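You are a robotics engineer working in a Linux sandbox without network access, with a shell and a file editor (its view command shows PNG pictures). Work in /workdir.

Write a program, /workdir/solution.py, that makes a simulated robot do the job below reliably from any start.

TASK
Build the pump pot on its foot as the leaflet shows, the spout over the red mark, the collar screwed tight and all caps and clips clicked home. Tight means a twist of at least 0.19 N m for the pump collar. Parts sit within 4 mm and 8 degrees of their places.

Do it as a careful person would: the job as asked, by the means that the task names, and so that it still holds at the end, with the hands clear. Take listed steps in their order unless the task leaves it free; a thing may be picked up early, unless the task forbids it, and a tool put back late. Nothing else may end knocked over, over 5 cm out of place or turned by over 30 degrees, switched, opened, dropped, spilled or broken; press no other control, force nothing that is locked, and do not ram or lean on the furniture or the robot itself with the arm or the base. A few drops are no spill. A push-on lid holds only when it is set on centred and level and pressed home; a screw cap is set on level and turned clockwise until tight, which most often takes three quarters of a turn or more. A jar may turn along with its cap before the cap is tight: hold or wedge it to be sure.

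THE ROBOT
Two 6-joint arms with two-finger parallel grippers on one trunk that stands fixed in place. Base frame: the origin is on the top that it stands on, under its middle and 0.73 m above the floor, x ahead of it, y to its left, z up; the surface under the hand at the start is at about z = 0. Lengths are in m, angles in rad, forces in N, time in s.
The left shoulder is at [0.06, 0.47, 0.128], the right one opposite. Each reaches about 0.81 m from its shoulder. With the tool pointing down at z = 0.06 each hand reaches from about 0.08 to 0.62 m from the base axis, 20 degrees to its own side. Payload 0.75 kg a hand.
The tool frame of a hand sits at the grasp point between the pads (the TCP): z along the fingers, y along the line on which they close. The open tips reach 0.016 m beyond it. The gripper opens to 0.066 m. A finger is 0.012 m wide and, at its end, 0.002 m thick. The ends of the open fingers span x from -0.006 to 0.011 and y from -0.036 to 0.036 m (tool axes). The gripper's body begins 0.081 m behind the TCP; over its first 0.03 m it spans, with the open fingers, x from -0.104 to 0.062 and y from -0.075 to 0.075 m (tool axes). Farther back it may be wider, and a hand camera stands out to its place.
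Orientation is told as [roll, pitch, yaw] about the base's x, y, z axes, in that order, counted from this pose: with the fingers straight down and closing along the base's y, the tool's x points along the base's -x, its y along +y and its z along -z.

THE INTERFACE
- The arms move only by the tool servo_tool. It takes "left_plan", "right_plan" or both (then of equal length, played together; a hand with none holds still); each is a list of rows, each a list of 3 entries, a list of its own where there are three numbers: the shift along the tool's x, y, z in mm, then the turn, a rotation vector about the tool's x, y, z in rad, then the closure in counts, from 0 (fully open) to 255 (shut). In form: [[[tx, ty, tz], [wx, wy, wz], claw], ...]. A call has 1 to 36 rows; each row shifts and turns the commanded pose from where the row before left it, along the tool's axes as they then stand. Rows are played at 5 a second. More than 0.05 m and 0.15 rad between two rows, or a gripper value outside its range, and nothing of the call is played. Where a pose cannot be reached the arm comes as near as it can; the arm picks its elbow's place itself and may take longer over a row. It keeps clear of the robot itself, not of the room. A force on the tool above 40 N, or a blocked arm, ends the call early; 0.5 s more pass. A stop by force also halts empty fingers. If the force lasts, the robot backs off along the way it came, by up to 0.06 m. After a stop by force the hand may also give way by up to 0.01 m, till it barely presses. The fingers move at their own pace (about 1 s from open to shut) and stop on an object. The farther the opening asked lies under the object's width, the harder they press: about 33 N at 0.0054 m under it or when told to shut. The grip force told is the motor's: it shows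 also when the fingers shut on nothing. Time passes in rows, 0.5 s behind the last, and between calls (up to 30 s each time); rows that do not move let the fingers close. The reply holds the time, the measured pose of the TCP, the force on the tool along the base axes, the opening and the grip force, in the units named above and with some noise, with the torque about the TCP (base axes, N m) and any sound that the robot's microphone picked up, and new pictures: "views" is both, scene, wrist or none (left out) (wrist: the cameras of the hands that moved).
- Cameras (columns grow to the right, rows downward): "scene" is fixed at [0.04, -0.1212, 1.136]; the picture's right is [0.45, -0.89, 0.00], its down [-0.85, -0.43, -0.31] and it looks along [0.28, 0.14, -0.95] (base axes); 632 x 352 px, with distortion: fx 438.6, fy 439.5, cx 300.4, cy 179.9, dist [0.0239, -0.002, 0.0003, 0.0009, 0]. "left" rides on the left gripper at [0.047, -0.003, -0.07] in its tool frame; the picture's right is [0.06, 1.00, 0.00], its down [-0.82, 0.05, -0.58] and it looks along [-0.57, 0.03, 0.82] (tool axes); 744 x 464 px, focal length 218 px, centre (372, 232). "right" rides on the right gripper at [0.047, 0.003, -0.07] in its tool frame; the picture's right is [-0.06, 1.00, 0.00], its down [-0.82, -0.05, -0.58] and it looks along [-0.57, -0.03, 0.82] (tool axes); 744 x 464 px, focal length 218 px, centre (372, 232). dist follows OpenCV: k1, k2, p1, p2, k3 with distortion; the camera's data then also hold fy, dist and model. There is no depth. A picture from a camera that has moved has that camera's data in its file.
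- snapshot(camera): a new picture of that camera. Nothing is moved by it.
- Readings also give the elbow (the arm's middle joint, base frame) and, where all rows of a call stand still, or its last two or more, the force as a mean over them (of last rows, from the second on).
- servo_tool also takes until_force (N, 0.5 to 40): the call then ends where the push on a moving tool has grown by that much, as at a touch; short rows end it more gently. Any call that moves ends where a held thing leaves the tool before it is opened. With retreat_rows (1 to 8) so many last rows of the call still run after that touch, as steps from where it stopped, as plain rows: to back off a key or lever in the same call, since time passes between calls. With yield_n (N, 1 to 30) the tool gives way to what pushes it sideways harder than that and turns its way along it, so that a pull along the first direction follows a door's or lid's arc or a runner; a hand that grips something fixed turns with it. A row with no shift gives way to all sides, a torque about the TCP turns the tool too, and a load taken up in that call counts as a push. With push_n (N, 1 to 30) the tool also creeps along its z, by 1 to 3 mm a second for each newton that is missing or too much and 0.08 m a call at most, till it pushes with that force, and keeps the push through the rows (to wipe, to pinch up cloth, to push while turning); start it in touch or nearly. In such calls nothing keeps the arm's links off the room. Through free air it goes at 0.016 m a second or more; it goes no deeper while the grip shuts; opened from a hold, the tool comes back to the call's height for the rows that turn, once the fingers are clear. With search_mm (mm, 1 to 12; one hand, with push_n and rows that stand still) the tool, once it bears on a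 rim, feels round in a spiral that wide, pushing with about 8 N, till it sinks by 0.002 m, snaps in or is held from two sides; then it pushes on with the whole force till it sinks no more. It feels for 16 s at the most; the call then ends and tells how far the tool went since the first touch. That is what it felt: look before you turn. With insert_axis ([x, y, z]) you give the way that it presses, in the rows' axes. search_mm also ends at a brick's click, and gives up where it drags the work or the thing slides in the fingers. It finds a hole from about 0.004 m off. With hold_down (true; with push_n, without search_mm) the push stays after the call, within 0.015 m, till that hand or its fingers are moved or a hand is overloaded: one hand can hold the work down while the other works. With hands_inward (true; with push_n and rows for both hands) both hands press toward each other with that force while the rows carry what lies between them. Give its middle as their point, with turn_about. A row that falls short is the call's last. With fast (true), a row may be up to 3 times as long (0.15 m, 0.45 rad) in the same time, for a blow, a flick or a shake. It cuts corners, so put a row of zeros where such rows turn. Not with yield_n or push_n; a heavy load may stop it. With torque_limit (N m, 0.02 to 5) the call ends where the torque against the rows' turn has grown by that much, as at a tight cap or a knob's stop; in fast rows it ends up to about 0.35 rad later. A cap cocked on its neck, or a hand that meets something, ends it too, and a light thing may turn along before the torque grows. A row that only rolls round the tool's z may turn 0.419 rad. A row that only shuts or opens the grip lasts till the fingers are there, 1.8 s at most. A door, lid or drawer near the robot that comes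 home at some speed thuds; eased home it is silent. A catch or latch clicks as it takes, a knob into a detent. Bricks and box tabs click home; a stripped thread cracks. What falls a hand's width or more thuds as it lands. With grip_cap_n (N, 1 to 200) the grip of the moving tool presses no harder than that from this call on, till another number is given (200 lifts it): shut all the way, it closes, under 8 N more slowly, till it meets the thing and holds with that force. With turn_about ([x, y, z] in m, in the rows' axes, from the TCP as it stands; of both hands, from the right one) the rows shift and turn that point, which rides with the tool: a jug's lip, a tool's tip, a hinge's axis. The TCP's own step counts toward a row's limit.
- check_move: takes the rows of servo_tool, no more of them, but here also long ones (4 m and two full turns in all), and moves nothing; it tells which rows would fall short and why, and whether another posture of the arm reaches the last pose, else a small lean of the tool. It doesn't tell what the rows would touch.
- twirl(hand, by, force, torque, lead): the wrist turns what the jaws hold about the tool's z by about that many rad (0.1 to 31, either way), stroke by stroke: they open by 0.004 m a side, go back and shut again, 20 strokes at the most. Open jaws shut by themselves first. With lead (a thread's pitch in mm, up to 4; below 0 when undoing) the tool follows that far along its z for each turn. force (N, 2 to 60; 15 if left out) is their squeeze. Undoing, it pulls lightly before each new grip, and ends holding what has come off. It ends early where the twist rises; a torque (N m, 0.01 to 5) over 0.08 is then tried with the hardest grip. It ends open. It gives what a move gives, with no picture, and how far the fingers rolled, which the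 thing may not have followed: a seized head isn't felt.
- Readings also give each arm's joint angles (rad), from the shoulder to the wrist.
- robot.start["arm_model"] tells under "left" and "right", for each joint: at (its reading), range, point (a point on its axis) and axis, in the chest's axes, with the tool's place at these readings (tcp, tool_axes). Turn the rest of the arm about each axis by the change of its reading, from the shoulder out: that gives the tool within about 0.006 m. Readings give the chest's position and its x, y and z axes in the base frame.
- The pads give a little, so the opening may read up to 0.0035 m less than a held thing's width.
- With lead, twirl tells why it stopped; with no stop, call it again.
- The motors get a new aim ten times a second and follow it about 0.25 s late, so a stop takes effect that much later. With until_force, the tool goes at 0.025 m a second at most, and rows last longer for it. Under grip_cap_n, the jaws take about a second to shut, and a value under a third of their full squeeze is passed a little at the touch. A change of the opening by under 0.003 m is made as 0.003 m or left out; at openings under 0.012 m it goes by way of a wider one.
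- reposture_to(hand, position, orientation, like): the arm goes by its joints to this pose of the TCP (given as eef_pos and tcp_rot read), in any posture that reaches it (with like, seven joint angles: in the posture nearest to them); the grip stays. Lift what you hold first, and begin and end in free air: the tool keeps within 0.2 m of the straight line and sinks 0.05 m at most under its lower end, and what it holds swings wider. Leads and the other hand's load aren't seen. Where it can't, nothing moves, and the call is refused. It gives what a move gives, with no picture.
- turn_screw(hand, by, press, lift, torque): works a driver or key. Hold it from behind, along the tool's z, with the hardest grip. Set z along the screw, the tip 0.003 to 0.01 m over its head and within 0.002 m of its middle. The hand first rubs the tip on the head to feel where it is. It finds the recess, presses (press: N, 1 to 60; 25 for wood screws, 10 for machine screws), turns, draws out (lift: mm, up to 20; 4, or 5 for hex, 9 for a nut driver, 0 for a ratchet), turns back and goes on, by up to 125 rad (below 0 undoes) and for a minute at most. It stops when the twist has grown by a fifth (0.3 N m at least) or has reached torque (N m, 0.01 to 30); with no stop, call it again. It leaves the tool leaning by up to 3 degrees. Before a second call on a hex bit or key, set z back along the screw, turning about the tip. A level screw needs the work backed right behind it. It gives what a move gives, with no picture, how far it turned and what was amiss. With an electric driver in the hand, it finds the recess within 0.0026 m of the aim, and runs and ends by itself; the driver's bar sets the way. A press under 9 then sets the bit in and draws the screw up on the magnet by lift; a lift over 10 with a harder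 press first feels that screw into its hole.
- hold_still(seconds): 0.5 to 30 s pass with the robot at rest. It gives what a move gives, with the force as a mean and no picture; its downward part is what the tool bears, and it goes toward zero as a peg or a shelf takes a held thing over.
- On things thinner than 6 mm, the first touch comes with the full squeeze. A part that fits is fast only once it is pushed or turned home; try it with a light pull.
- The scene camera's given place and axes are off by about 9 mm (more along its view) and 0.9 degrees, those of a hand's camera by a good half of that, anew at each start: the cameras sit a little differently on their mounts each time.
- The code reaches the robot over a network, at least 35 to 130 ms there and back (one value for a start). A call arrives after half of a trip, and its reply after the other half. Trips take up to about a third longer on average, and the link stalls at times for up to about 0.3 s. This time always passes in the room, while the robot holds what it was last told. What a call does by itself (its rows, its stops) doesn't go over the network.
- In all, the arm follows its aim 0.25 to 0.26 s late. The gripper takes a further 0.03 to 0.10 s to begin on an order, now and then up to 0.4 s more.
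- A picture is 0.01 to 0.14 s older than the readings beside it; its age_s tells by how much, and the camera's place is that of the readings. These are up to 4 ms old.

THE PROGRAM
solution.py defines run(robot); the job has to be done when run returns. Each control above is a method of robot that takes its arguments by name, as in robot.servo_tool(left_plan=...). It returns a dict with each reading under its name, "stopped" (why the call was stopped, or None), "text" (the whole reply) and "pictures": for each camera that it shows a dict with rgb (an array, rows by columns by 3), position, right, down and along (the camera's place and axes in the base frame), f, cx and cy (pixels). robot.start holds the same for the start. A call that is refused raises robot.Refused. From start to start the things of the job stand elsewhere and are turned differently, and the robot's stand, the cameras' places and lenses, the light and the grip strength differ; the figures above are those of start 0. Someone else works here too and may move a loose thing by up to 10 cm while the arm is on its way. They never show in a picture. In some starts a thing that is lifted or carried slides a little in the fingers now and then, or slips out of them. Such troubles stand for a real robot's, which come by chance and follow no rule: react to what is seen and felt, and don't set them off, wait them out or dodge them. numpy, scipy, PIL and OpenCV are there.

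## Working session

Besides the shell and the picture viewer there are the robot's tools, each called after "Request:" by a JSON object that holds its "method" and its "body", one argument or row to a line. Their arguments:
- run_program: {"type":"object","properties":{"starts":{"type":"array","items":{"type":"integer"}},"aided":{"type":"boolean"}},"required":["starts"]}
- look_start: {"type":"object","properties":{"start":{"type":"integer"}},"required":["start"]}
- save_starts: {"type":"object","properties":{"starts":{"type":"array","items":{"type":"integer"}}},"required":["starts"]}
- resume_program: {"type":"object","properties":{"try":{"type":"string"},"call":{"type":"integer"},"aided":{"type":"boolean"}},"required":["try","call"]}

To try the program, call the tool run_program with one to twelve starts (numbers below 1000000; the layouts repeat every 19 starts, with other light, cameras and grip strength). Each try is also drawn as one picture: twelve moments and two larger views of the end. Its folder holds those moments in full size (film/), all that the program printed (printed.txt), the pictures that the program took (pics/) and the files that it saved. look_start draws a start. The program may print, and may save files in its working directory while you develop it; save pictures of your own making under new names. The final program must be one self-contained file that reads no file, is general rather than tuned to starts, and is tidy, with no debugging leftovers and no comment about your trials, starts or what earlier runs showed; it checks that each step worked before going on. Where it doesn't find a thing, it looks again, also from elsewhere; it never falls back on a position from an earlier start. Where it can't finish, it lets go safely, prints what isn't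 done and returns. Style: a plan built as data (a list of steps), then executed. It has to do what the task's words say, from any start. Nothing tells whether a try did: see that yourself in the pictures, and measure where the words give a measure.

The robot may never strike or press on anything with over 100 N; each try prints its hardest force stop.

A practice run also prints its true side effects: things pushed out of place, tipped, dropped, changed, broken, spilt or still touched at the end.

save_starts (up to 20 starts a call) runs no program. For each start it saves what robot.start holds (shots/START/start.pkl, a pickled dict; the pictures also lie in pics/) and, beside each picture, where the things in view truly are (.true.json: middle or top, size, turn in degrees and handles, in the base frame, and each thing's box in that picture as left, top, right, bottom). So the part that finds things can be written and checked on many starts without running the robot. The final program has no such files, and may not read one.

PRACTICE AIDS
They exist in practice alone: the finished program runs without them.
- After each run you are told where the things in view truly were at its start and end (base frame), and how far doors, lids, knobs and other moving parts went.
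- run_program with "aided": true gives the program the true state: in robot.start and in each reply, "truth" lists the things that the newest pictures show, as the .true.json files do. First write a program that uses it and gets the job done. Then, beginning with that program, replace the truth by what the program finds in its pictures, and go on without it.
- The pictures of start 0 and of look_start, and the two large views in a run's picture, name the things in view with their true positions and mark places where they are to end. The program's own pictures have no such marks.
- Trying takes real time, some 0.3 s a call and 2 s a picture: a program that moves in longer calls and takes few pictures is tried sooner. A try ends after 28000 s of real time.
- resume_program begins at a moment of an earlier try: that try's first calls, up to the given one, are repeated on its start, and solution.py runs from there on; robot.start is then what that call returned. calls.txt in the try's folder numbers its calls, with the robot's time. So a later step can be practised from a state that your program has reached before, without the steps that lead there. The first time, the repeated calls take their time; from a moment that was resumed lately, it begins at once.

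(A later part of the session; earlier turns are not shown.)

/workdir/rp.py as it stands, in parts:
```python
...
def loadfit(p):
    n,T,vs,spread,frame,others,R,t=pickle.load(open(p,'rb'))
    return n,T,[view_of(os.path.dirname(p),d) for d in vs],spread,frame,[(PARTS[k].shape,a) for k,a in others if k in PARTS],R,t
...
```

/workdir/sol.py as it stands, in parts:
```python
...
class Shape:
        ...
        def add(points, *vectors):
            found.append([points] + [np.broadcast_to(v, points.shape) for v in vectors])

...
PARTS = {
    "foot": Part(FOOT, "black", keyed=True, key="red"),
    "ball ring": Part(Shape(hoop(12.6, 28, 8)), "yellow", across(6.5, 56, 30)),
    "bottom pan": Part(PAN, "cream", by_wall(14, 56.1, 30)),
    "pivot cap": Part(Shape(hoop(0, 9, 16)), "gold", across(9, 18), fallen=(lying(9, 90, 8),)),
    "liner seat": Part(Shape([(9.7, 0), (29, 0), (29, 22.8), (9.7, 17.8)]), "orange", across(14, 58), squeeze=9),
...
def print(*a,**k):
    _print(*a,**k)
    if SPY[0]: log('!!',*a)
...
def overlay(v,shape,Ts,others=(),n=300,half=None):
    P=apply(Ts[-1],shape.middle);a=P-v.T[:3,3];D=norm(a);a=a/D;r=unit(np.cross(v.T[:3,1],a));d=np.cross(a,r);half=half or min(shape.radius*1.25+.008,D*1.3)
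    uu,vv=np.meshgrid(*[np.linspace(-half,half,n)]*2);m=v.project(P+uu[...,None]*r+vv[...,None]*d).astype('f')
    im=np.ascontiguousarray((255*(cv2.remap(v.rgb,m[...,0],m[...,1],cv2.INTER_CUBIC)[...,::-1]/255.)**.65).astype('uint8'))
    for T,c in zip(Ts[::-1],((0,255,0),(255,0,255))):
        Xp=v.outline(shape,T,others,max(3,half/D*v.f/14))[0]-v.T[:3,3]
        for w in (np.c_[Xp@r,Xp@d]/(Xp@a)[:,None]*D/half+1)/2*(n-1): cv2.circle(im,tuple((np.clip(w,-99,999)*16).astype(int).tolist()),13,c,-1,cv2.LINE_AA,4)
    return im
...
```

```bash
cd /workdir && for s in 0 4 8 11 12 13 14; do echo "## $s"; sed -n '/===== 11/,/===== 12/p' runs/032_start$s/log.txt | grep "next_move\|lower \|heard\|!!\|TRUE" | sed -e 's/  */ /g' -e 's/\[ /[/g' | cut -c1-110; done; cat t3.py | head -30
```

```text
## 0
[551 687] next_move spout left w53 cost 3.1 pitch 38 stop [141.2 163.5]
[585 739] lower 3 [3.9 0.3 1.9] F [-2.6 4.8 14. ]
[590 745] next_move spout left w13 cost 1.4 pitch 0 stop None
[623 784] lower 4 [-0.9 -1.1 8.7] F [0.2 -2.4 7.3]
[631 791] lower 4 [-0.8 -1.5 9. ] F [0.3 -5. 13.7]
[640 798] lower 4 [-0.7 -1. 9. ] F [-2.8 3.2 7.5]
[655 810] lower 4 [-1.6 0.4 0.9] F [-0.7 -0.5 9.4]
[661 815] >> heard: snap
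[661 815] lower 27 [-2.8 -1.1 -0.5] F [-0.4 -4.7 19.4]
[665 820] == checkpoint 11 TRUE [213. 21. 173.]
## 4
[625 800] next_move spout left w18 cost 1.3 pitch 90 stop [182.8 -33.1]
[633 811] !! fit spout: the spout is not where it was
[642 826] next_move spout left w18 cost 1.6 pitch 90 stop [204.6 -0.2]
[675 868] lower 3 [2.5 -1.3 1.8] F [1.3 -6. 10.9]
[680 873] next_move spout right w53 cost 5.0 pitch 38 stop [192.3 -48.4]
[715 930] lower 3 [0.4 0.7 2.3] F [-1.1 -0.1 6.2]
[720 936] next_move spout left w13 cost 1.2 pitch 15 stop None
[757 988] lower 4 [0.5 -0.2 2. ] F [0.5 0.4 9.8]
[761 991] >> heard: snap
[761 991] lower 27 [0.5 0. 0.7] F [1.4 0.8 17.2]
[765 996] == checkpoint 11 TRUE [299. 114. 175.]
## 8
[570 699] next_move spout right w18 cost 1.5 pitch 90 stop [123.8 60.7]
[603 752] lower 3 [3.7 -0.4 -0.1] F [0.2 -0.9 11.9]
[608 756] next_move spout right w53 cost 3.2 pitch 38 stop [164.7 1.1]
[640 803] lower 3 [-0.2 0.3 0.3] F [-0.7 -3.2 5.6]
[645 808] next_move spout right w13 cost 1.3 pitch 15 stop None
[677 848] lower 4 [2.1 0.8 0.2] F [1.1 -0.4 10.9]
[682 851] >> heard: snap
[682 851] lower 27 [1.4 -0.2 -0.9] F [4.2 0.9 23.6]
[686 856] == checkpoint 11 TRUE [350. -80. 175.]
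## 11
[625 736] next_move spout right w18 cost 1.3 pitch 90 stop [127.1 -13.6]
[657 778] lower 3 [3.5 -0.5 0.4] F [0.5 -0.6 9.5]
[662 782] next_move spout left w53 cost 2.9 pitch 38 stop [173. 73.5]
[698 836] lower 3 [-0.2 -0.9 1.3] F [0.5 2.2 8.3]
[703 841] next_move spout right w13 cost 1.5 pitch 15 stop None
[738 884] lower 4 [0.2 1.4 9.8] F [-1.6 -1.4 6.9]
[748 893] lower 4 [-0.9 1.6 2.8] F [-2.1 2.8 13.4]
[751 895] >> heard: snap
[751 895] lower 27 [-2. 1.4 1.4] F [-2.6 1.8 17.6]
[755 899] == checkpoint 11 TRUE [296. -41. 173.]
## 12
[553 652] next_move spout left w18 cost 1.2 pitch 90 stop [144.6 156.9]
[583 696] lower 3 [0.9 -0.8 1. ] F [-0.3 1.2 11.7]
[588 702] next_move spout left w53 cost 3.2 pitch 38 stop [181.3 60.4]
[628 753] lower 3 [1. -1.3 0.3] F [-0.9 0.2 6.6]
[633 758] next_move spout left w13 cost 1.2 pitch 0 stop None
[667 794] lower 4 [0.3 0.4 1.9] F [3.3 -1.1 13.3]
[672 798] >> heard: snap
[672 798] lower 27 [-0.2 1.2 0.3] F [-2.8 6.4 11.9]
[676 802] == checkpoint 11 TRUE [326. 124. 174.]
## 13
[586 701] next_move spout right w18 cost 1.6 pitch 90 stop [136.8 40.3]
[620 752] lower 3 [2.8 0.2 -0.7] F [-0.6 0.9 6. ]
[625 758] next_move spout left w18 cost 1.3 pitch 90 stop [268.7 125.5]
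[661 808] lower 3 [-0.4 0.4 1.3] F [-0.4 0.7 8.6]
[666 813] next_move spout left w53 cost 3.0 pitch 38 stop [128.1 16. ]
[692 849] lower 3 [-0.7 1.2 -0.5] F [-1.8 5.8 7. ]
[697 854] next_move spout right w13 cost 1.2 pitch 0 stop None
[734 902] lower 4 [-0.3 1.6 9.1] F [-0.8 1.8 9.8]
[744 911] lower 4 [-0.4 0.6 8.5] F [0. 0.9 11.7]
[752 918] lower 4 [0.2 1.5 8.2] F [-0.9 -1.3 11.6]
[761 926] lower 4 [-0.7 1.7 8.2] F [-0.8 1.1 12.3]
[770 933] lower 4 [-0. 1. 9.] F [0.5 1.9 7.7]
[781 942] lower 4 [-0.6 -0.1 9.4] F [-1.2 0.6 7.9]
[793 952] lower 4 [0.4 0.6 8.9] F [-0.1 3.2 16.1]
[805 962] lower 27 [-5.3 -2.8 -21.7] F [-2.5 4.7 6.4]
[818 973] lower 4 [-2. 0.4 -9.4] F [-1.5 1.5 5.8]
[818 973] lower 27 [-2. 0.4 -9.4] F [-1.5 1.5 5.8]
[833 985] lower 4 [-1.3 1.2 -10. ] F [-0.8 1.3 5.1]
[833 985] lower 27 [-1.3 1.2 -10. ] F [-0.8 1.3 5.1]
[848 998] lower 4 [-0.9 0.4 -9.6] F [0. 1.8 3.7]
[848 998] lower 27 [-0.9 0.4 -9.6] F [0. 1.8 3.7]
[860 1008] lower 4 [-1.2 0.2 -9.6] F [-1.9 1.3 5.4]
[860 1008] lower 27 [-1.2 0.2 -9.6] F [-1.9 1.3 5.4]
[863 1011] !! fit spout: the right arm cannot reach that far
[865 1014] !! fit spout: there is no place to put the spout down
[865 1014] !! fit spout: there is no place to put the spout down
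[865 1014] !! fit spout: there is no place to put the spout down
[865 1014] !! fit spout: there is no place to put the spout down
[865 1014] !! GAVE UP 11 fit spout
## 14
[609 811] next_move spout right w13 cost 2.7 pitch 45 stop None
[653 872] lower 4 [-1.4 1. -0.1] F [-1.2 2.2 9.2]
[658 877] >> heard: snap
[658 877] lower 27 [-2.9 -0.7 -1.3] F [-3.4 -5.7 11.7]
[662 881] == checkpoint 11 TRUE [275. 62. 175.]
# in-hand fit error against truth, relative to the pot's error in the same picture
import re,glob,sys,numpy as np
np.set_printoptions(precision=1,suppress=True,linewidth=200)
def vec(s): return np.array(re.findall(r'-?\d+\.?\d*',s),float)
out={}
for f in sorted(glob.glob('runs/%s*/log.txt'%sys.argv[1])):
    off=None;last=None;done=set()
    for l in open(f):
        m=re.search(r'\] fit sight (.*?) (hand)? m(\S+) c(\S+) n(\d+) .* mid \[(.*?)\] tilt (\S+) true \[(.*?)\] (\d+)',l)
        if not m: continue
        e=vec(m[6])-vec(m[8])
        if m[2]:
            if last is None or last[0]!=l.split()[0]: last=(l.split()[0],m[1],e,m[3],m[4],m[7],m[9])
        elif last and last[0]==l.split()[0]:
            if (last[1]) not in done: out.setdefault(last[1],[]).append('%s(%s)'%(last[2]-e,f.split('start')[1].split('/')[0]+('!' if int(m[5])<30 else '')));done.add(last[1])
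for k,v in out.items(): print(k,*v)
```

```bash
cd /workdir && for s in 4 8 14 12; do echo "## $s"; sed -n '/===== 18/,/===== 19/p' runs/032_start$s/log.txt | grep -v "] settle\|] review" | sed -e 's/  */ /g' -e 's/\[ /[/g' | cut -c1-130 | grep -B9 -A4 "heard"; done
```

```text
## 4
[1334 1652] at [0.1 -0.3 14.8] 0.5° F [2.9 -9.7 5.3] w12.9
[1335 1652] at [1.6 -0.4 14.3] 0.7° F [0.3 -3. 8. ] w12.9
[1335 1652] lower 4 [1.6 -0.4 14.3] F [0.3 -3. 8. ]
[1336 1653] at [2.6 -0.4 14.1] 0.8° F [-0.1 -4.9 11. ] w12.9
[1337 1654] at [3.6 0.4 13.9] 0.9° F [1.1 -6.3 14.4] w12.9
[1338 1655] at [3.5 0.8 13.8] 0.9° F [1.1 0.2 11.1] w12.9
[1339 1656] at [3.4 0.9 13.8] 0.9° F [0.7 -4.6 16.8] w12.9
[1340 1656] at [2.8 1.4 13.8] 0.9° F [2. -5.4 20.3] w12.9
[1341 1657] at [2.7 1.7 13.5] 0.9° F [1.4 -6.4 22.9] w12.9
[1342 1658] >> heard: snap
[1342 1658] at [2.6 2.5 12.7] 0.8° F [3.2 -6.8 27.3] w12.9
[1342 1658] lower 27 [2.6 2.5 12.7] F [3.2 -6.8 27.3]
[1344 1660] jaws left 20.6
[1346 1663] == checkpoint 18 TRUE
## 8
[1357 1627] fit sight shoulder m0.77 c0.20 n20 moved [-0.8 0.6 0. ]° [-0.3 0.8 0.2]mm mid [356.8 -21.5 182.4] tilt 0.7 true [350. 
[1364 1635] at [2. -0.4 21.5] 0.5° F [-2.1 -6.6 3.9] w13.0
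[1365 1636] at [1.9 -0.5 21.4] 0.4° F [-0.6 -3.1 5.4] w13.0
[1366 1636] at [1.6 -0.6 21.1] 0.3° F [1.3 4.5 12.5] w13.0
[1366 1636] lower 4 [1.6 -0.6 21.1] F [1.3 4.5 12.5]
[1367 1637] at [1.3 -0.7 20.6] 0.3° F [0. -2.1 9.3] w13.0
[1368 1638] at [1.2 -1.1 19.8] 0.3° F [1.1 3.2 14.8] w13.0
[1369 1639] at [1.4 -1. 19.4] 0.3° F [-0.3 1. 14.9] w13.0
[1370 1640] at [3.7 0.4 18.9] 0.7° F [2.3 3.6 22.3] w13.0
[1371 1640] >> heard: snap
[1371 1640] at [3.2 -1.2 18.2] 0.5° F [3.4 5.7 24.5] w13.0
[1371 1640] lower 27 [3.2 -1.2 18.2] F [3.4 5.7 24.5]
[1373 1642] jaws right 21.0
[1375 1644] == checkpoint 18 TRUE
## 14
[1247 1582] at [-0.4 -0.3 14.6] 0.4° F [0.3 -0.2 6.4] w12.9
[1248 1583] at [-0.4 -0.1 13.7] 0.3° F [-1.6 3.7 2.6] w12.9
[1249 1584] at [0.6 -2.1 12.5] 0.6° F [2. -3.7 12.8] w12.9
[1250 1584] at [0.8 -3. 12.5] 0.7° F [2.3 -3. 14.6] w12.9
[1250 1584] lower 4 [0.8 -3. 12.5] F [2.3 -3. 14.6]
[1251 1585] at [0. -2.2 13. ] 0.7° F [1.3 -0.8 6.9] w12.9
[1252 1586] at [-0.5 -2.1 12.9] 0.7° F [1. -3. 12.3] w12.9
[1253 1587] at [-0.6 -2. 12.8] 0.7° F [4. -5.2 17. ] w12.9
[1254 1588] at [-1.5 -1.1 12.5] 0.7° F [1.1 -2.9 17.4] w12.9
[1255 1589] >> heard: snap
[1255 1589] at [-2.3 -0.5 12.1] 0.7° F [0. -1.9 16.8] w12.9
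[1255 1589] lower 27 [-2.3 -0.5 12.1] F [0. -1.9 16.8]
[1257 1591] jaws left 21.1
[1259 1594] == checkpoint 18 TRUE
## 12
[1264 1439] at [0.8 -0.5 2.4] 0.5° F [-0.3 -0.4 5.6] w12.7
[1265 1440] at [1.2 -0.4 2.2] 0.5° F [-0.4 -0.8 8.8] w12.7
[1265 1440] lower 4 [1.2 -0.4 2.2] F [-0.4 -0.8 8.8]
[1266 1441] at [1.4 -0.2 2.3] 0.4° F [-3.1 4.9 2.5] w12.7
[1267 1442] at [1.5 -0.3 2.3] 0.4° F [-1. 0.8 3. ] w12.7
[1268 1442] at [1.4 -0.6 2.2] 0.6° F [1.3 -5.5 12.2] w12.7
[1269 1443] at [2.3 -1.4 1.9] 0.9° F [1.3 -7.6 16.8] w12.7
[1270 1444] at [1.5 -0.1 1.8] 0.7° F [1. -3.7 16.3] w12.7
[1271 1445] at [1.3 -0.1 1.6] 0.6° F [0.4 -2.9 17.8] w12.7
[1272 1446] >> heard: snap
[1272 1446] at [0.8 0.2 0.8] 0.5° F [1.8 -5.4 19.5] w12.9
[1272 1446] lower 27 [0.8 0.2 0.8] F [1.8 -5.4 19.5]
[1274 1447] jaws left 20.8
[1276 1450] == checkpoint 18 TRUE
```

```bash
cd /workdir && for d in runs/032_start* runs/031_start*; do echo -n "${d#runs/}: "; awk '/=====/{s=$4} /heard/{sub(/.*heard: /,""); printf "%s:%s | ", s, $0}' $d/log.txt; echo; done; ./lg 032_start8 1340 1400 | head -30
```

```text
032_start0: 3:snap | 7:thud | 9:snap | 11:snap | 17:snap | 
032_start1: 3:snap | 9:snap | 
032_start10: 3:snap | 7:thud | 
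032_start11: 3:snap | 9:snap | 11:snap | 17:snap | 18:pop | 18:pop | 18:snap | 
032_start12: 3:snap | 9:snap, snap | 11:snap | 17:snap | 18:snap | 
032_start13: 3:snap | 9:snap | 
032_start14: 3:snap | 7:thud | 9:snap | 11:snap | 17:snap | 18:snap | 
032_start2: 3:snap | 9:snap, snap | 11:pop | 
032_start4: 3:snap | 9:snap | 11:snap | 17:snap | 18:snap | 19:pop | 
032_start5: 3:snap | 
032_start6: 3:snap | 9:pop | 
032_start8: 3:snap | 9:snap | 11:snap | 17:snap | 18:snap | 19:thud, thud | 
031_start0: 3:snap | 
031_start10: 3:snap | 
031_start12: 3:snap | 
031_start13: 3:snap | 
031_start2: 3:snap | 
031_start3: 3:snap | 9:snap | 
031_start5: 3:snap | 7:thud | 
031_start8: 3:snap | 
[1345 1617] lower 4 [0.8 -0.8 16.5] F [1.9 9.5 6.8]
[1354 1624] lower 4 [2.6 0.9 16.5] F [1.5 11.5 6.6]
[1357 1627] sight handle hand m0.66 c0.69 n365 moved [0.2 2.6 -0.7]° [0.4 0.4 -0. ]mm mid [352.9 -22.5 254.3] tilt 3.0
[1357 1627] sight shoulder m0.77 c0.20 n20 moved [-0.8 0.6 0. ]° [-0.3 0.8 0.2]mm mid [356.8 -21.5 182.4] tilt 0.7 true [350. -27. 183.] 0 -3.0
[1366 1636] lower 4 [1.6 -0.6 21.1] F [1.3 4.5 12.5]
[1371 1640] >> heard: snap
[1371 1640] lower 27 [3.2 -1.2 18.2] F [3.4 5.7 24.5]
[1375 1644] == checkpoint 18 TRUE
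[1375 1644] ===== 19 align handle
[1377 1653] >> heard: thud, thud
[1386 1671] align foot m0.71 c0.69 n358 moved [-0.1 0.1 -0.5]° [0.7 -2.8 0.2]mm mid [357.5 -28.5 15.9] tilt 0.2 true [350. -31. 16.] 0 -2.0
[1386 1671] align shoulder m0.67 c0.81 n368 moved [0.3 -0.2 -2.5]° [1.3 -1.1 -1. ]mm mid [358.4 -23.3 181.2] tilt 0.6 true [350. -26. 181.] 0 -4.0
[1386 1671] align error 2.5568398995197117
[1394 1687] approach handle m0.24 c0.13 n236 moved [-0.3 -0.1 -0.7]° [0.3 -0.4 0.3]mm mid [358.3 -24.2 227.8] tilt 0.5
[1394 1687] !! align handle: the handle is not where it was
```

View /workdir/runs/032_start8/film.png

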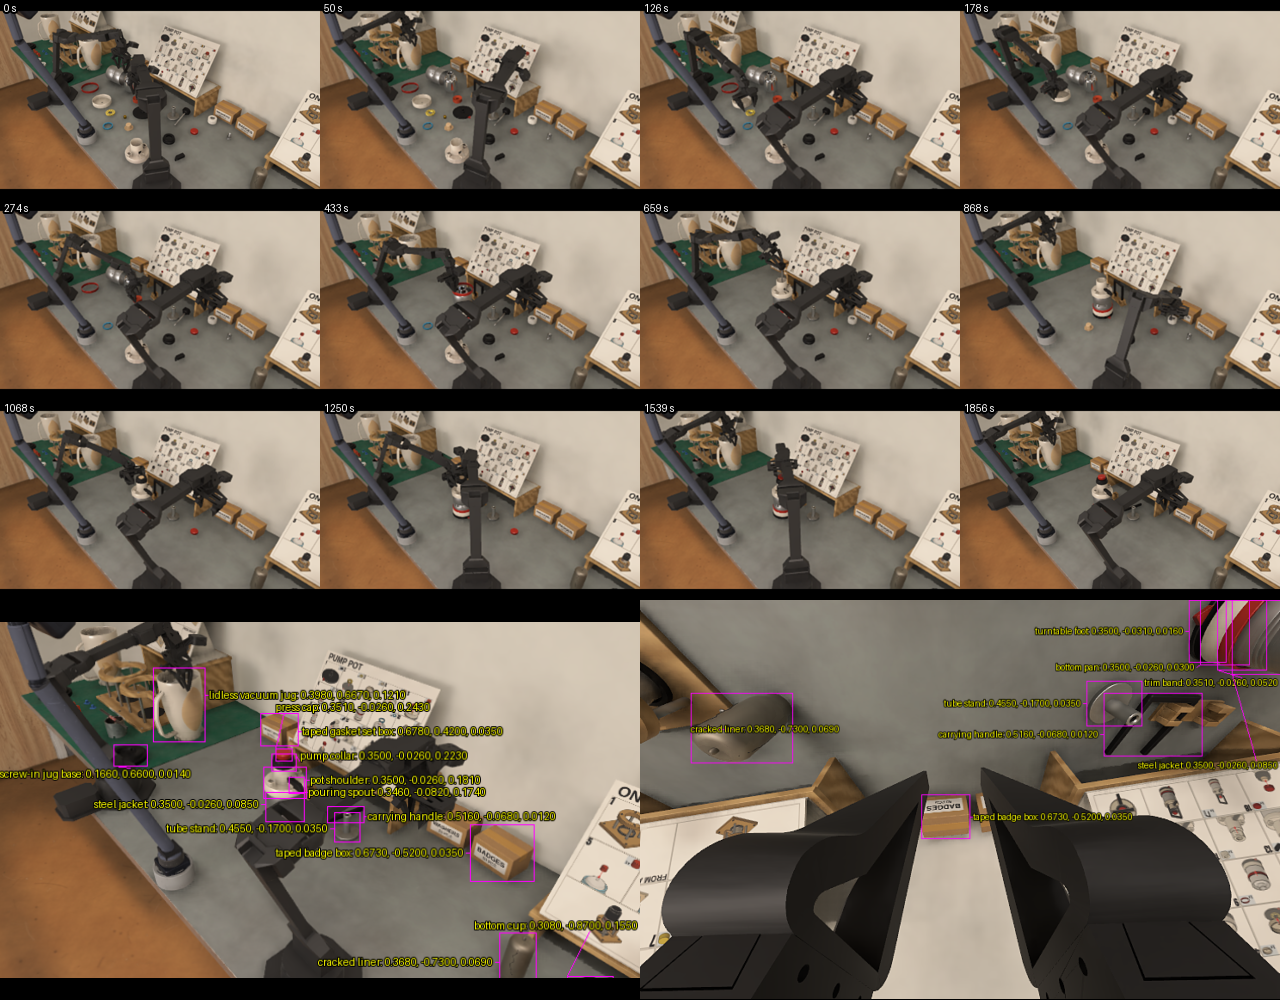

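```bash
cd /workdir && for s in 0 1 2 4 6 8 11 12 13 14; do echo -n "$s: "; awk '/=====/{if($4>=9) printf "<%s> ", $4; s=$4} /heard/{if(s>=9){x=$0;sub(/.*heard: /,"",x); printf "*%s* ", x}} /fit [a-z_]+ shoulder +m.* true/{ if(s>=9){x=$0; sub(/.*true \[/,"",x); gsub(/\]/," ",x); split(x,a," "); z=a[3] "/" a[4]; if(z!=p) printf "%s ", z; p=z}} /checkpoint 9/{printf "ck9=%s ", $NF}' runs/032_start$s/log.txt; echo; done; for s in 0 1 2 4 6 8 11 12 13 14; do echo "## $s"; sed -n '/===== 9/,/===== 10/p' runs/032_start$s/log.txt | grep -B3 -A1 "heard" | sed -e 's/  */ /g' -e 's/\[ /[/g' | cut -c1-70; done | head -70
```

```text
0: <9> 41./0 *snap* ck9=181.] <10> 181./0 <11> *snap* <12> <13> <14> <15> <16> <17> *snap* <18> 
1: <9> 41./0 *snap* ck9=181.] <10> 181./0 <11> 
2: <9> 41./0 *snap, snap* ck9=181.] <10> 181./0 <11> 182./1 *pop* 
4: <9> 41./0 *snap* ck9=183.] <10> 183./0 <11> *snap* <12> <13> <14> <15> <16> <17> *snap* <18> *snap* <19> 181./0 *pop* 
6: <9> 41./0 *pop* 
8: <9> 41./0 *snap* ck9=183.] <10> 183./0 <11> *snap* <12> <13> <14> <15> <16> <17> *snap* <18> *snap* <19> *thud, thud* 181./0 
11: <9> 41./0 *snap* ck9=181.] <10> 181./0 <11> *snap* <12> <13> <14> <15> <16> <17> *snap* <18> 181./1 181./0 189./15 189./16 181./0 189./20 *pop* *pop* *snap* <19> 46./111 
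12: <9> 41./0 *snap, snap* ck9=181.] <10> 181./0 <11> *snap* <12> <13> <14> <15> <16> <17> *snap* <18> *snap* <19> 
13: <9> 41./0 *snap* ck9=183.] <10> 183./0 <11> 
14: <9> 41./0 *snap* ck9=183.] <10> 183./0 <11> *snap* <12> <13> <14> <15> <16> <17> *snap* <18> *snap* <19> 181./0 
## 0
[480 612] at [0.9 0.6 0.6] 0.5° F [0.1 -0.9 12. ] w55.7
[481 613] at [0.9 0.6 0.5] 0.5° F [0.7 0.8 15.1] w55.7
[482 613] at [0.7 0.6 0.4] 0.5° F [-0.5 0.5 16.4] w55.7
[483 614] >> heard: snap
[483 614] at [0.5 -0.3 -0.8] 0.1° F [0. -0.1 20.4] w55.7
## 1
[684 747] at [-0.4 0.6 0.6] 0.6° F [-2.4 -2.2 10.8] w56.1
[685 748] at [-0.4 0.5 0.5] 0.6° F [-0.4 -0.3 14.1] w56.1
[686 749] at [-0.4 0.5 0.4] 0.6° F [0.3 3.9 18.8] w56.1
[687 750] >> heard: snap
[687 750] at [-0.5 0.6 -0.6] 0.5° F [1.4 7.7 27.1] w56.1
## 2
[740 953] at [1.4 0.1 1.3] 0.6° F [1. 2. 13.] w56.1
[741 954] at [1.2 -0.5 1.1] 0.4° F [0.3 -4.1 11.1] w56.1
[742 955] at [1. -0.7 1. ] 0.3° F [0.2 -3. 16.8] w56.1
[743 956] >> heard: snap, snap
[743 956] at [1.7 -1.1 -1. ] 0.3° F [0.5 3.4 23. ] w56.1
## 4
[482 621] at [-1.5 -2.4 1.9] 0.8° F [3.2 -3.4 16.9] w55.6
[483 622] at [-1.6 -2.6 1.6] 0.8° F [1.2 -2.5 16. ] w55.6
[484 623] at [-1.9 -1.9 1.4] 0.6° F [1.5 -1.6 18.1] w55.6
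[485 624] >> heard: snap
[485 624] at [-1.7 -0.7 0.4] 0.5° F [0.3 -0.6 19.5] w55.6
## 6
[729 843] fit sight shoulder hand m0.57 c0.95 n815 moved [-0.7 -1.7 0.
[729 843] fit sight shoulder hand m0.57 c0.95 n816 moved [-0.7 -1.8 0.
[729 843] fit sight steel jacket m0.00 c0.00 n0 moved [0. 0. -0.]° [-0
[733 847] >> heard: pop
[735 849] settle [-0.3 1.5 7.3] 1.0°
## 8
[442 533] at [-0.5 0.4 1.5] 0.5° F [2. 3.1 9.5] w56.2
[443 534] at [-0.5 0.2 1.1] 0.3° F [0.7 1.8 12.7] w56.2
[444 535] at [-0.6 0.1 1.1] 0.3° F [2.1 4.1 17.2] w56.2
[445 535] >> heard: snap
[445 535] at [-1.2 -1.1 0.2] 0.2° F [2.3 2.9 18.4] w56.2
## 11
[551 657] at [-0.3 -1.6 -1.4] 0.2° F [-2.1 -1.9 11.9] w56.0
[552 658] at [0.1 -0.8 -1.6] 0.3° F [-0.4 -0.7 17.1] w56.0
[553 658] at [0.3 -0.8 -1.7] 0.3° F [-0.8 0.1 19.6] w56.0
[554 659] >> heard: snap
[554 659] at [-0.3 -1. -2.3] 0.2° F [-3.4 -3.9 21.1] w56.0
## 12
[474 566] at [-1.3 -1.4 1.3] 0.3° F [-1.7 -2.5 12.6] w55.8
[475 567] at [-1.4 -1.4 1.2] 0.2° F [0.8 1.1 17.6] w55.8
[476 567] at [-1.2 -1.5 1.1] 0.1° F [1.5 2.7 21.3] w55.8
[477 568] >> heard: snap, snap
[477 568] at [-1. -1.9 -0.6] 0.2° F [1.9 4.3 20.4] w55.8
## 13
[510 618] at [0.9 1.1 1.6] 0.5° F [0.7 3.2 18. ] w55.9
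[511 618] at [0.9 1.1 1.6] 0.5° F [1. 0.6 15.5] w55.9
[512 619] at [0.8 1.1 1.5] 0.5° F [-0.9 -0.2 17.2] w55.9
[513 620] >> heard: snap
[513 620] at [0.9 0.3 0.3] 0.3° F [0.4 4. 21.5] w55.9
## 14
[473 613] at [-0.2 0.3 0.9] 0.4° F [1.2 1.4 12.1] w56.2
[474 614] at [-0.4 -0.2 0.8] 0.4° F [1.5 2.7 15.8] w56.2
[475 615] at [-0.6 -0.3 1. ] 0.3° F [2.8 4.6 19.6] w56.2
[476 616] >> heard: snap
[476 616] at [-1. -1.4 -0.2] 0.3° F [0.9 3.3 20. ] w56.2
```

```bash
cd /workdir && ls v | head -80 | tr '\n' ' '; for s in 0 1 2 4 6 8 11 12 13 14; do echo -n "$s: "; grep "checkpoint [2-8] " runs/032_start$s/log.txt | awk '{printf "%s:%s ", $5,$NF}'; sed -n '/===== 8/,/===== 9/p' runs/032_start$s/log.txt | grep "lower\|check_home" | sed -e 's/  */ /g' -e 's/\[ /[/g' | awk '/lower/{printf " L%s", $4} /check_home/{x=$0; sub(/.*true \[/,"",x); split(x,a," "); z=a[3] a[4]; if(z!=p) printf " %s", z; p=z}'; echo; done
```

```text
V1.pkl V2.pkl a.png all.txt b.png c.png cal0.pkl cal1.pkl cal10.pkl cal11.pkl cal12.pkl cal13.pkl cal14.pkl cal15.pkl cal16.pkl cal17.pkl cal18.pkl cal2.pkl cal3.pkl cal4.pkl cal5.pkl cal6.pkl cal7.pkl cal8.pkl cal9.pkl col.pkl d0.png d1.png d10.png d11.png d12.png d13.png d14.png d15.png d16.png d17.png d18.png d2.png d3.png d4.png d5.png d6.png d7.png d8.png d9.png jackets.pkl leaf0.png leaf1.png leaf2.png leaf3.png s0.png s1.png s2.png s3.png sc0.png sc1.png sc2.png sc3.png scene0.pkl scene1.pkl scene10.pkl scene11.pkl scene12.pkl scene13.pkl scene14.pkl scene15.pkl scene16.pkl scene17.pkl scene18.pkl scene2.pkl scene3.pkl scene4.pkl scene5.pkl scene6.pkl scene7.pkl scene8.pkl scene9.pkl 0: 2:30.] 3:28.] 4:32.] 5:105.] 6:86.] 7:52.] 8:154.]  L4 154.]0
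1: 2:30.] 3:28.] 4:32.] 5:105.] 6:86.] 7:52.] 8:154.]  L4 154.]0
2: 2:30.] 3:28.] 4:32.] 5:106.] 6:86.] 7:52.] 8:154.]  L3 L4 154.]0
4: 2:30.] 3:28.] 4:32.] 5:105.] 6:86.] 7:52.] 8:154.]  L4 154.]0
6: 2:30.] 3:28.] 4:32.] 5:105.] 6:86.] 7:52.] 8:169.]  L4 169.]18 L7 169.]36
8: 2:30.] 3:28.] 4:32.] 5:105.] 6:86.] 7:52.] 8:154.]  L4 154.]0
11: 2:30.] 3:28.] 4:32.] 5:105.] 6:86.] 7:52.] 8:169.]  L4 169.]34
12: 2:30.] 3:28.] 4:32.] 5:105.] 6:86.] 7:52.] 8:154.]  L4 154.]0
13: 2:30.] 3:28.] 4:32.] 5:105.] 6:86.] 7:52.] 8:154.]  L4 154.]0
14: 2:30.] 3:28.] 4:32.] 5:105.] 6:86.] 7:52.] 8:154.]  L4 154.]0
```

View /workdir/v/leaf1.png

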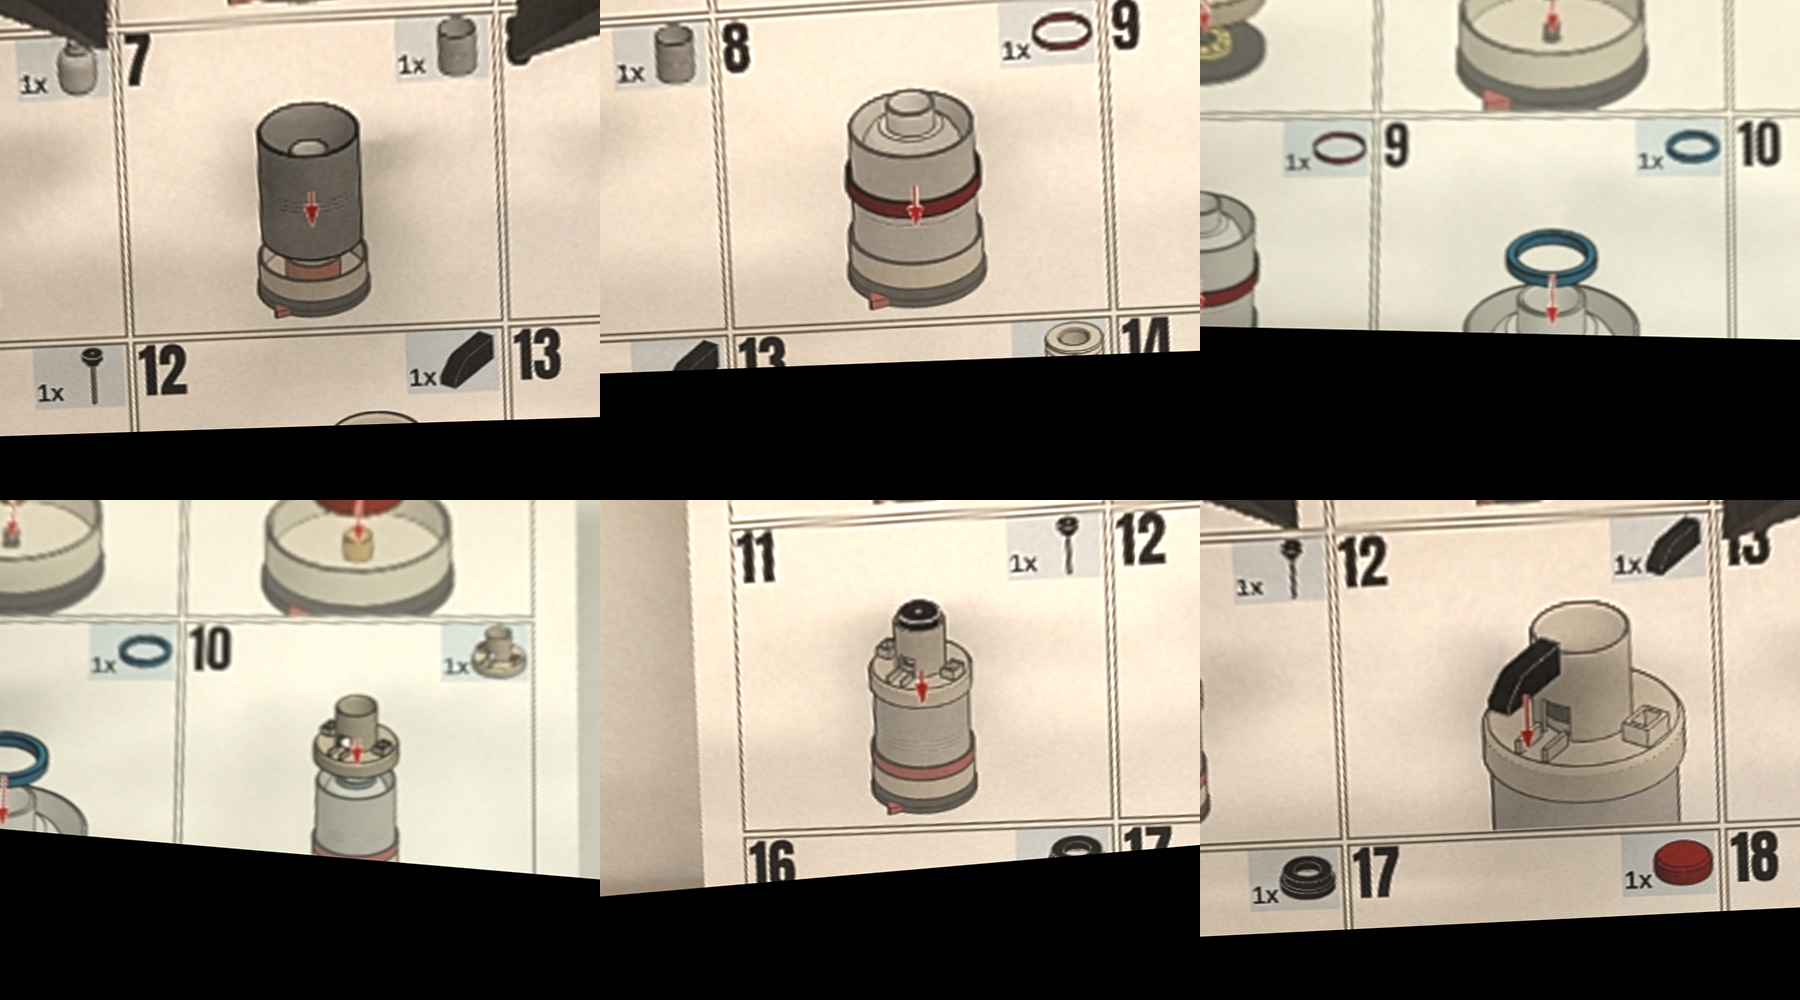

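```bash
cd /workdir && ./lg 032_start6 490 860 | awk '$3!="sight"' | head -70; python -c "
import cv2
for i in range(4): print(cv2.imread('v/leaf%d.png'%i).shape)"
```

```text
[492 581] take neck seal hand m0.63 c0.93 n316 moved [-0.5 0.6 0.1]° [-0.4 -0.6 -1.2]mm mid [317.8 -88. 42.6] tilt 1.2 true [318. -84. 42.] 1 -146.0
[505 596] lower 4 [0.6 -1. 2.3] F [2.3 -5.5 12. ]
[510 602] check_home neck seal m0.39 c0.41 n181 moved [0.3 0.3 -0. ]° [2.5 1.3 -0. ]mm mid [329. 55.5 155. ] tilt 0.4 true [326. 57. 169.] 18 -135.0
[513 609] check_home neck seal m0.41 c0.22 n369 moved [0.5 0.8 -0. ]° [-0.2 -0.1 -1. ]mm mid [326.3 54.1 154. ] tilt 1.0 true [326. 57. 169.] 18 -135.0
[516 615] check_home neck seal m0.43 c0.41 n528 moved [0.2 0.7 -0. ]° [-0.3 -0.1 -0.8]mm mid [326.3 54.1 154.2] tilt 0.7 true [326. 57. 169.] 18 -135.0
[522 628] ease_down glass liner m0.47 c0.59 n190 moved [-0.2 -0.4 -0. ]° [-0.1 0.1 -0.3]mm mid [326.5 54.3 104.5] tilt 0.4 true [325. 58. 105.] 0 -45.0
[548 650] lower 7 [0.4 -0.3 0.9] F [-0.8 -1.1 13.7]
[552 654] check_home neck seal m0.45 c0.82 n182 moved [-0.3 -0.2 -0. ]° [-1.5 1. -0.1]mm mid [325. 55.2 154.9] tilt 0.4 true [322. 61. 169.] 36 -145.0
[552 654] == checkpoint 8 TRUE [322. 61. 169.]
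[552 654] ===== 9 shoulder
[552 654] next_move shoulder right w56 cost 2.2 pitch 30 stop None
[558 664] approach shoulder m0.62 c0.96 n641 moved [-0. -0.3 -0.2]° [0.1 0.2 0.4]mm mid [446.1 -466.2 41.5] tilt 0.3 true [449. -460. 41.] 0 -140.0
[563 669] approach shoulder m0.56 c0.96 n761 moved [-0. 0. 0.]° [-0.2 0.3 0.2]mm mid [445.9 -465.9 41.7] tilt 0.3 true [449. -460. 41.] 0 -140.0
[580 686] take shoulder hand m0.60 c0.96 n835 moved [-0.3 0.2 0.3]° [-0.2 0.7 -0.3]mm mid [444.3 -465.5 85. ] tilt 0.6 true [447. -460. 84.] 0 -141.0
[602 712] lower 4 [-0.1 0.8 21.5] F [1.7 0. 8.2]
[611 721] lower 4 [0.4 0.3 20.6] F [-1.4 -6.9 7.6]
[617 726] lower 4 [-0.8 -0.8 20.6] F [-1.4 -6. 10.2]
[623 732] lower 4 [-0.1 -1.8 19.9] F [0.2 -2.5 15.1]
[629 737] lower 4 [-1.9 -2.5 20.2] F [-0.9 -5.2 10.4]
[635 742] lower 4 [0.2 0.4 19.2] F [4.9 1.3 19.9]
[645 751] lower 4 [-0.6 -1.4 18.3] F [-1.2 -7.1 10.7]
[651 756] lower 30 [0.5 -0.1 14.8] F [7.4 7.6 33.8]
[657 762] lower 4 [-0.9 -1. 15.1] F [1.4 2. 15.3]
[662 766] lower 4 [0.1 0.6 15.9] F [6. 7.4 14.2]
[667 770] lower 4 [0.4 0.7 15.3] F [5.7 7.5 15. ]
[674 776] lower 4 [-0.3 0.3 14.4] F [6.9 7.3 22.5]
[684 787] lower 4 [0.9 -0.2 18.7] F [0.2 -4.8 12.2]
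[690 792] lower 4 [1.5 1.9 17.6] F [5.5 6.7 22.1]
[697 798] lower 4 [-0.6 -0.3 18.1] F [1.8 -4.2 14.1]
[703 803] lower 4 [0.4 0.7 18. ] F [0.8 -3. 14.3]
[705 806] !! shoulder: the shoulder does not go into its place
[733 847] >> heard: pop
[736 850] lower 4 [-0.8 -0.7 21.9] F [-2.7 -6.8 13.4]
[745 858] lower 4 [-0.2 0.3 19. ] F [0.7 -2.1 21.3]
[751 863] lower 4 [-0.8 -1.4 17.3] F [-0.7 -4.4 17.3]
[757 869] lower 4 [-0.6 0.4 17.6] F [-1.9 -5. 13.4]
[763 874] lower 4 [0.4 -0.6 17. ] F [-4.3 -6.2 11.1]
[769 879] lower 4 [0.3 1.5 16.5] F [2.2 1.6 21.8]
[779 890] lower 4 [0.2 -1.8 21.6] F [-4.8 -6.6 12. ]
[786 896] lower 30 [3.4 -3.4 18.1] F [1. 0.5 35.6]
[792 901] lower 4 [1. -1.2 18.7] F [-3.3 -9.4 11.4]
[798 906] lower 4 [0.7 -1.1 18.5] F [-3. -7.4 15.8]
[804 911] lower 4 [-2. 1.5 18.2] F [-3.7 -6.3 13.1]
[811 917] lower 4 [-0.6 -1.1 18.7] F [-5.7 -6.5 11.1]
[820 926] lower 4 [1.8 -3. 22.5] F [-3. -11. 11.1]
[826 932] lower 4 [-1.7 -1.4 22.2] F [-5.2 -11.1 12. ]
[833 937] lower 4 [1.9 -2.6 22.9] F [-4.4 -17.8 8.1]
[840 943] lower 4 [-1.9 -1.5 21.9] F [-4. -8.4 12.3]
[842 946] !! shoulder: the shoulder does not go into its place
[860 979] !! shoulder: the right arm cannot reach that far
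(1000, 1800, 3)
(1000, 1800, 3)
(1000, 1800, 3)
(1000, 1800, 3)
```

```bash
cd /workdir && ls runs/032_start0/pics | tail -4; ls runs/032_start0/film | tail -4; for s in 0 1 2 4 6 8 11 12 13 14; do echo -n "$s: "; awk '/=====/{s=$4} /fit [a-z_]+ steel jacket +m.* true/{ if(s>=7){x=$0; sub(/.*true \[/,"",x); gsub(/\]/," ",x); split(x,a," "); z=s ":" a[3] "/" a[4]; if(z!=p) printf "%s ", z; p=z}}' runs/032_start$s/log.txt; echo; done; tail -3 runs/032_start0/calls.txt | cut -c1-300; cat runs/032_start0/film/*.json 2>/dev/null | head -5
```

```text
930_left.json
930_left.png
934_left.json
934_left.png
08_1134s.png
09_1398s.png
10_1724s.png
11_2100s.png
0: 7:86./180 9:86./180 
1: 7:86./180 9:86./180 
2: 7:86./0 7:87./1 9:86./0 
4: 7:86./0 9:86./0 
6: 7:86./180 9:86./180 9:86./179 9:86./180 9:101./158 9:102./156 9:95./154 9:94./156 9:95./157 9:91./174 9:92./171 9:92./170 9:91./170 9:92./167 9:92./163 
8: 7:86./0 9:86./0 
11: 7:86./180 9:86./180 
12: 7:86./0 9:86./0 
13: 7:86./0 9:86./0 
14: 7:86./0 9:86./0 
1843 2093.1 s servo_tool
1844 2093.4 s check_move
1845 2100.0 s servo_tool
```

```bash
cd /workdir && python - <<'E'
import cv2,numpy as np
ims=[]
for s in (0,1,11,12,13,4):
    im=cv2.imread('runs/032_start%d/film.png'%s);ims.append(im[600:1000])
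cv2.imwrite('v/a.png',np.vstack(ims[:2]+ims[3:5]))
E
```

```text
(no output)
```

View /workdir/v/a.png

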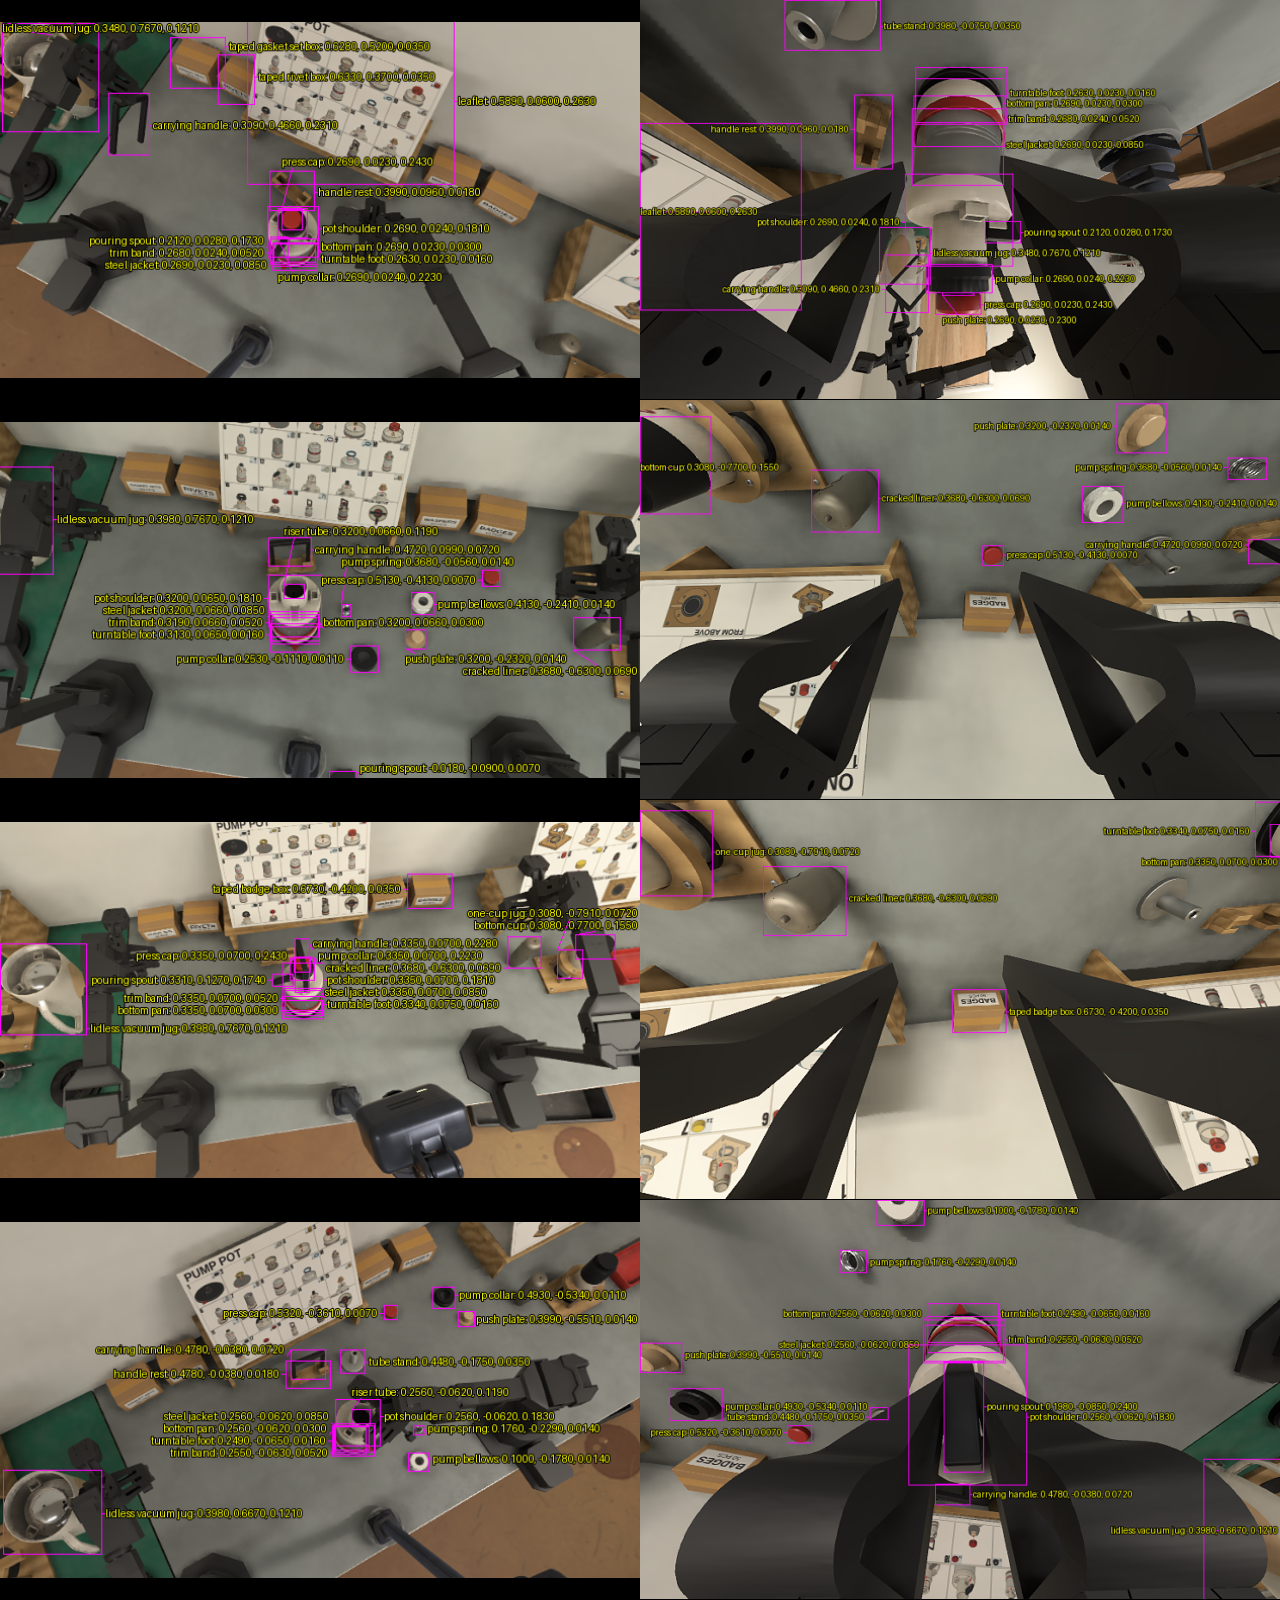

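```bash
cd /workdir
ls runs/032_start0/fits/*steeljacket*.pkl | tr '\n' ' '; cat src/s[0-9]*.py src/dbg.py > sol.py; python - <<'E'
from rp import *
ims=[]
for s in (0,12,4):
    fs=sorted(glob.glob('runs/032_start%d/fits/*steeljacket*.pkl'%s))
    seen=set();row=[]
    for f in fs:
        n,T,vs,sp,fr,ot,R,t=loadfit(f);k=f.split('/')[-1][:4]
        if k in seen or fr is not None: continue
        seen.add(k);v=vs[-1]
        im=overlay(v,PARTS[n].shape,[],n=400) if 0 else None
        row.append(cv2.resize((255*(v.rgb[...,::-1]/255.)**.7).astype('uint8'),None,fx=.7,fy=.7,interpolation=cv2.INTER_AREA))
    ims.append(np.hstack((row+row)[:3]))
cv2.imwrite('v/a.png',np.vstack(ims))
E
```

```text
runs/032_start0/fits/0269_044_steeljacket.pkl runs/032_start0/fits/0284_045_steeljacket.pkl runs/032_start0/fits/0288_046_steeljacket.pkl runs/032_start0/fits/0298_047_steeljacket.pkl runs/032_start0/fits/0298_048_steeljacket.pkl runs/032_start0/fits/0301_049_steeljacket.pkl runs/032_start0/fits/0301_050_steeljacket.pkl runs/032_start0/fits/0309_051_steeljacket.pkl runs/032_start0/fits/0313_052_steeljacket.pkl runs/032_start0/fits/0316_053_steeljacket.pkl runs/032_start0/fits/0328_054_steeljacket.pkl runs/032_start0/fits/0328_055_steeljacket.pkl runs/032_start0/fits/0331_056_steeljacket.pkl runs/032_start0/fits/0331_057_steeljacket.pkl runs/032_start0/fits/0338_059_steeljacket.pkl runs/032_start0/fits/0338_060_steeljacket.pkl runs/032_start0/fits/0355_062_steeljacket.pkl runs/032_start0/fits/0355_063_steeljacket.pkl runs/032_start0/fits/0391_076_steeljacket.pkl runs/032_start0/fits/0460_094_steeljacket.pkl runs/032_start0/fits/0466_097_steeljacket.pkl 
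```

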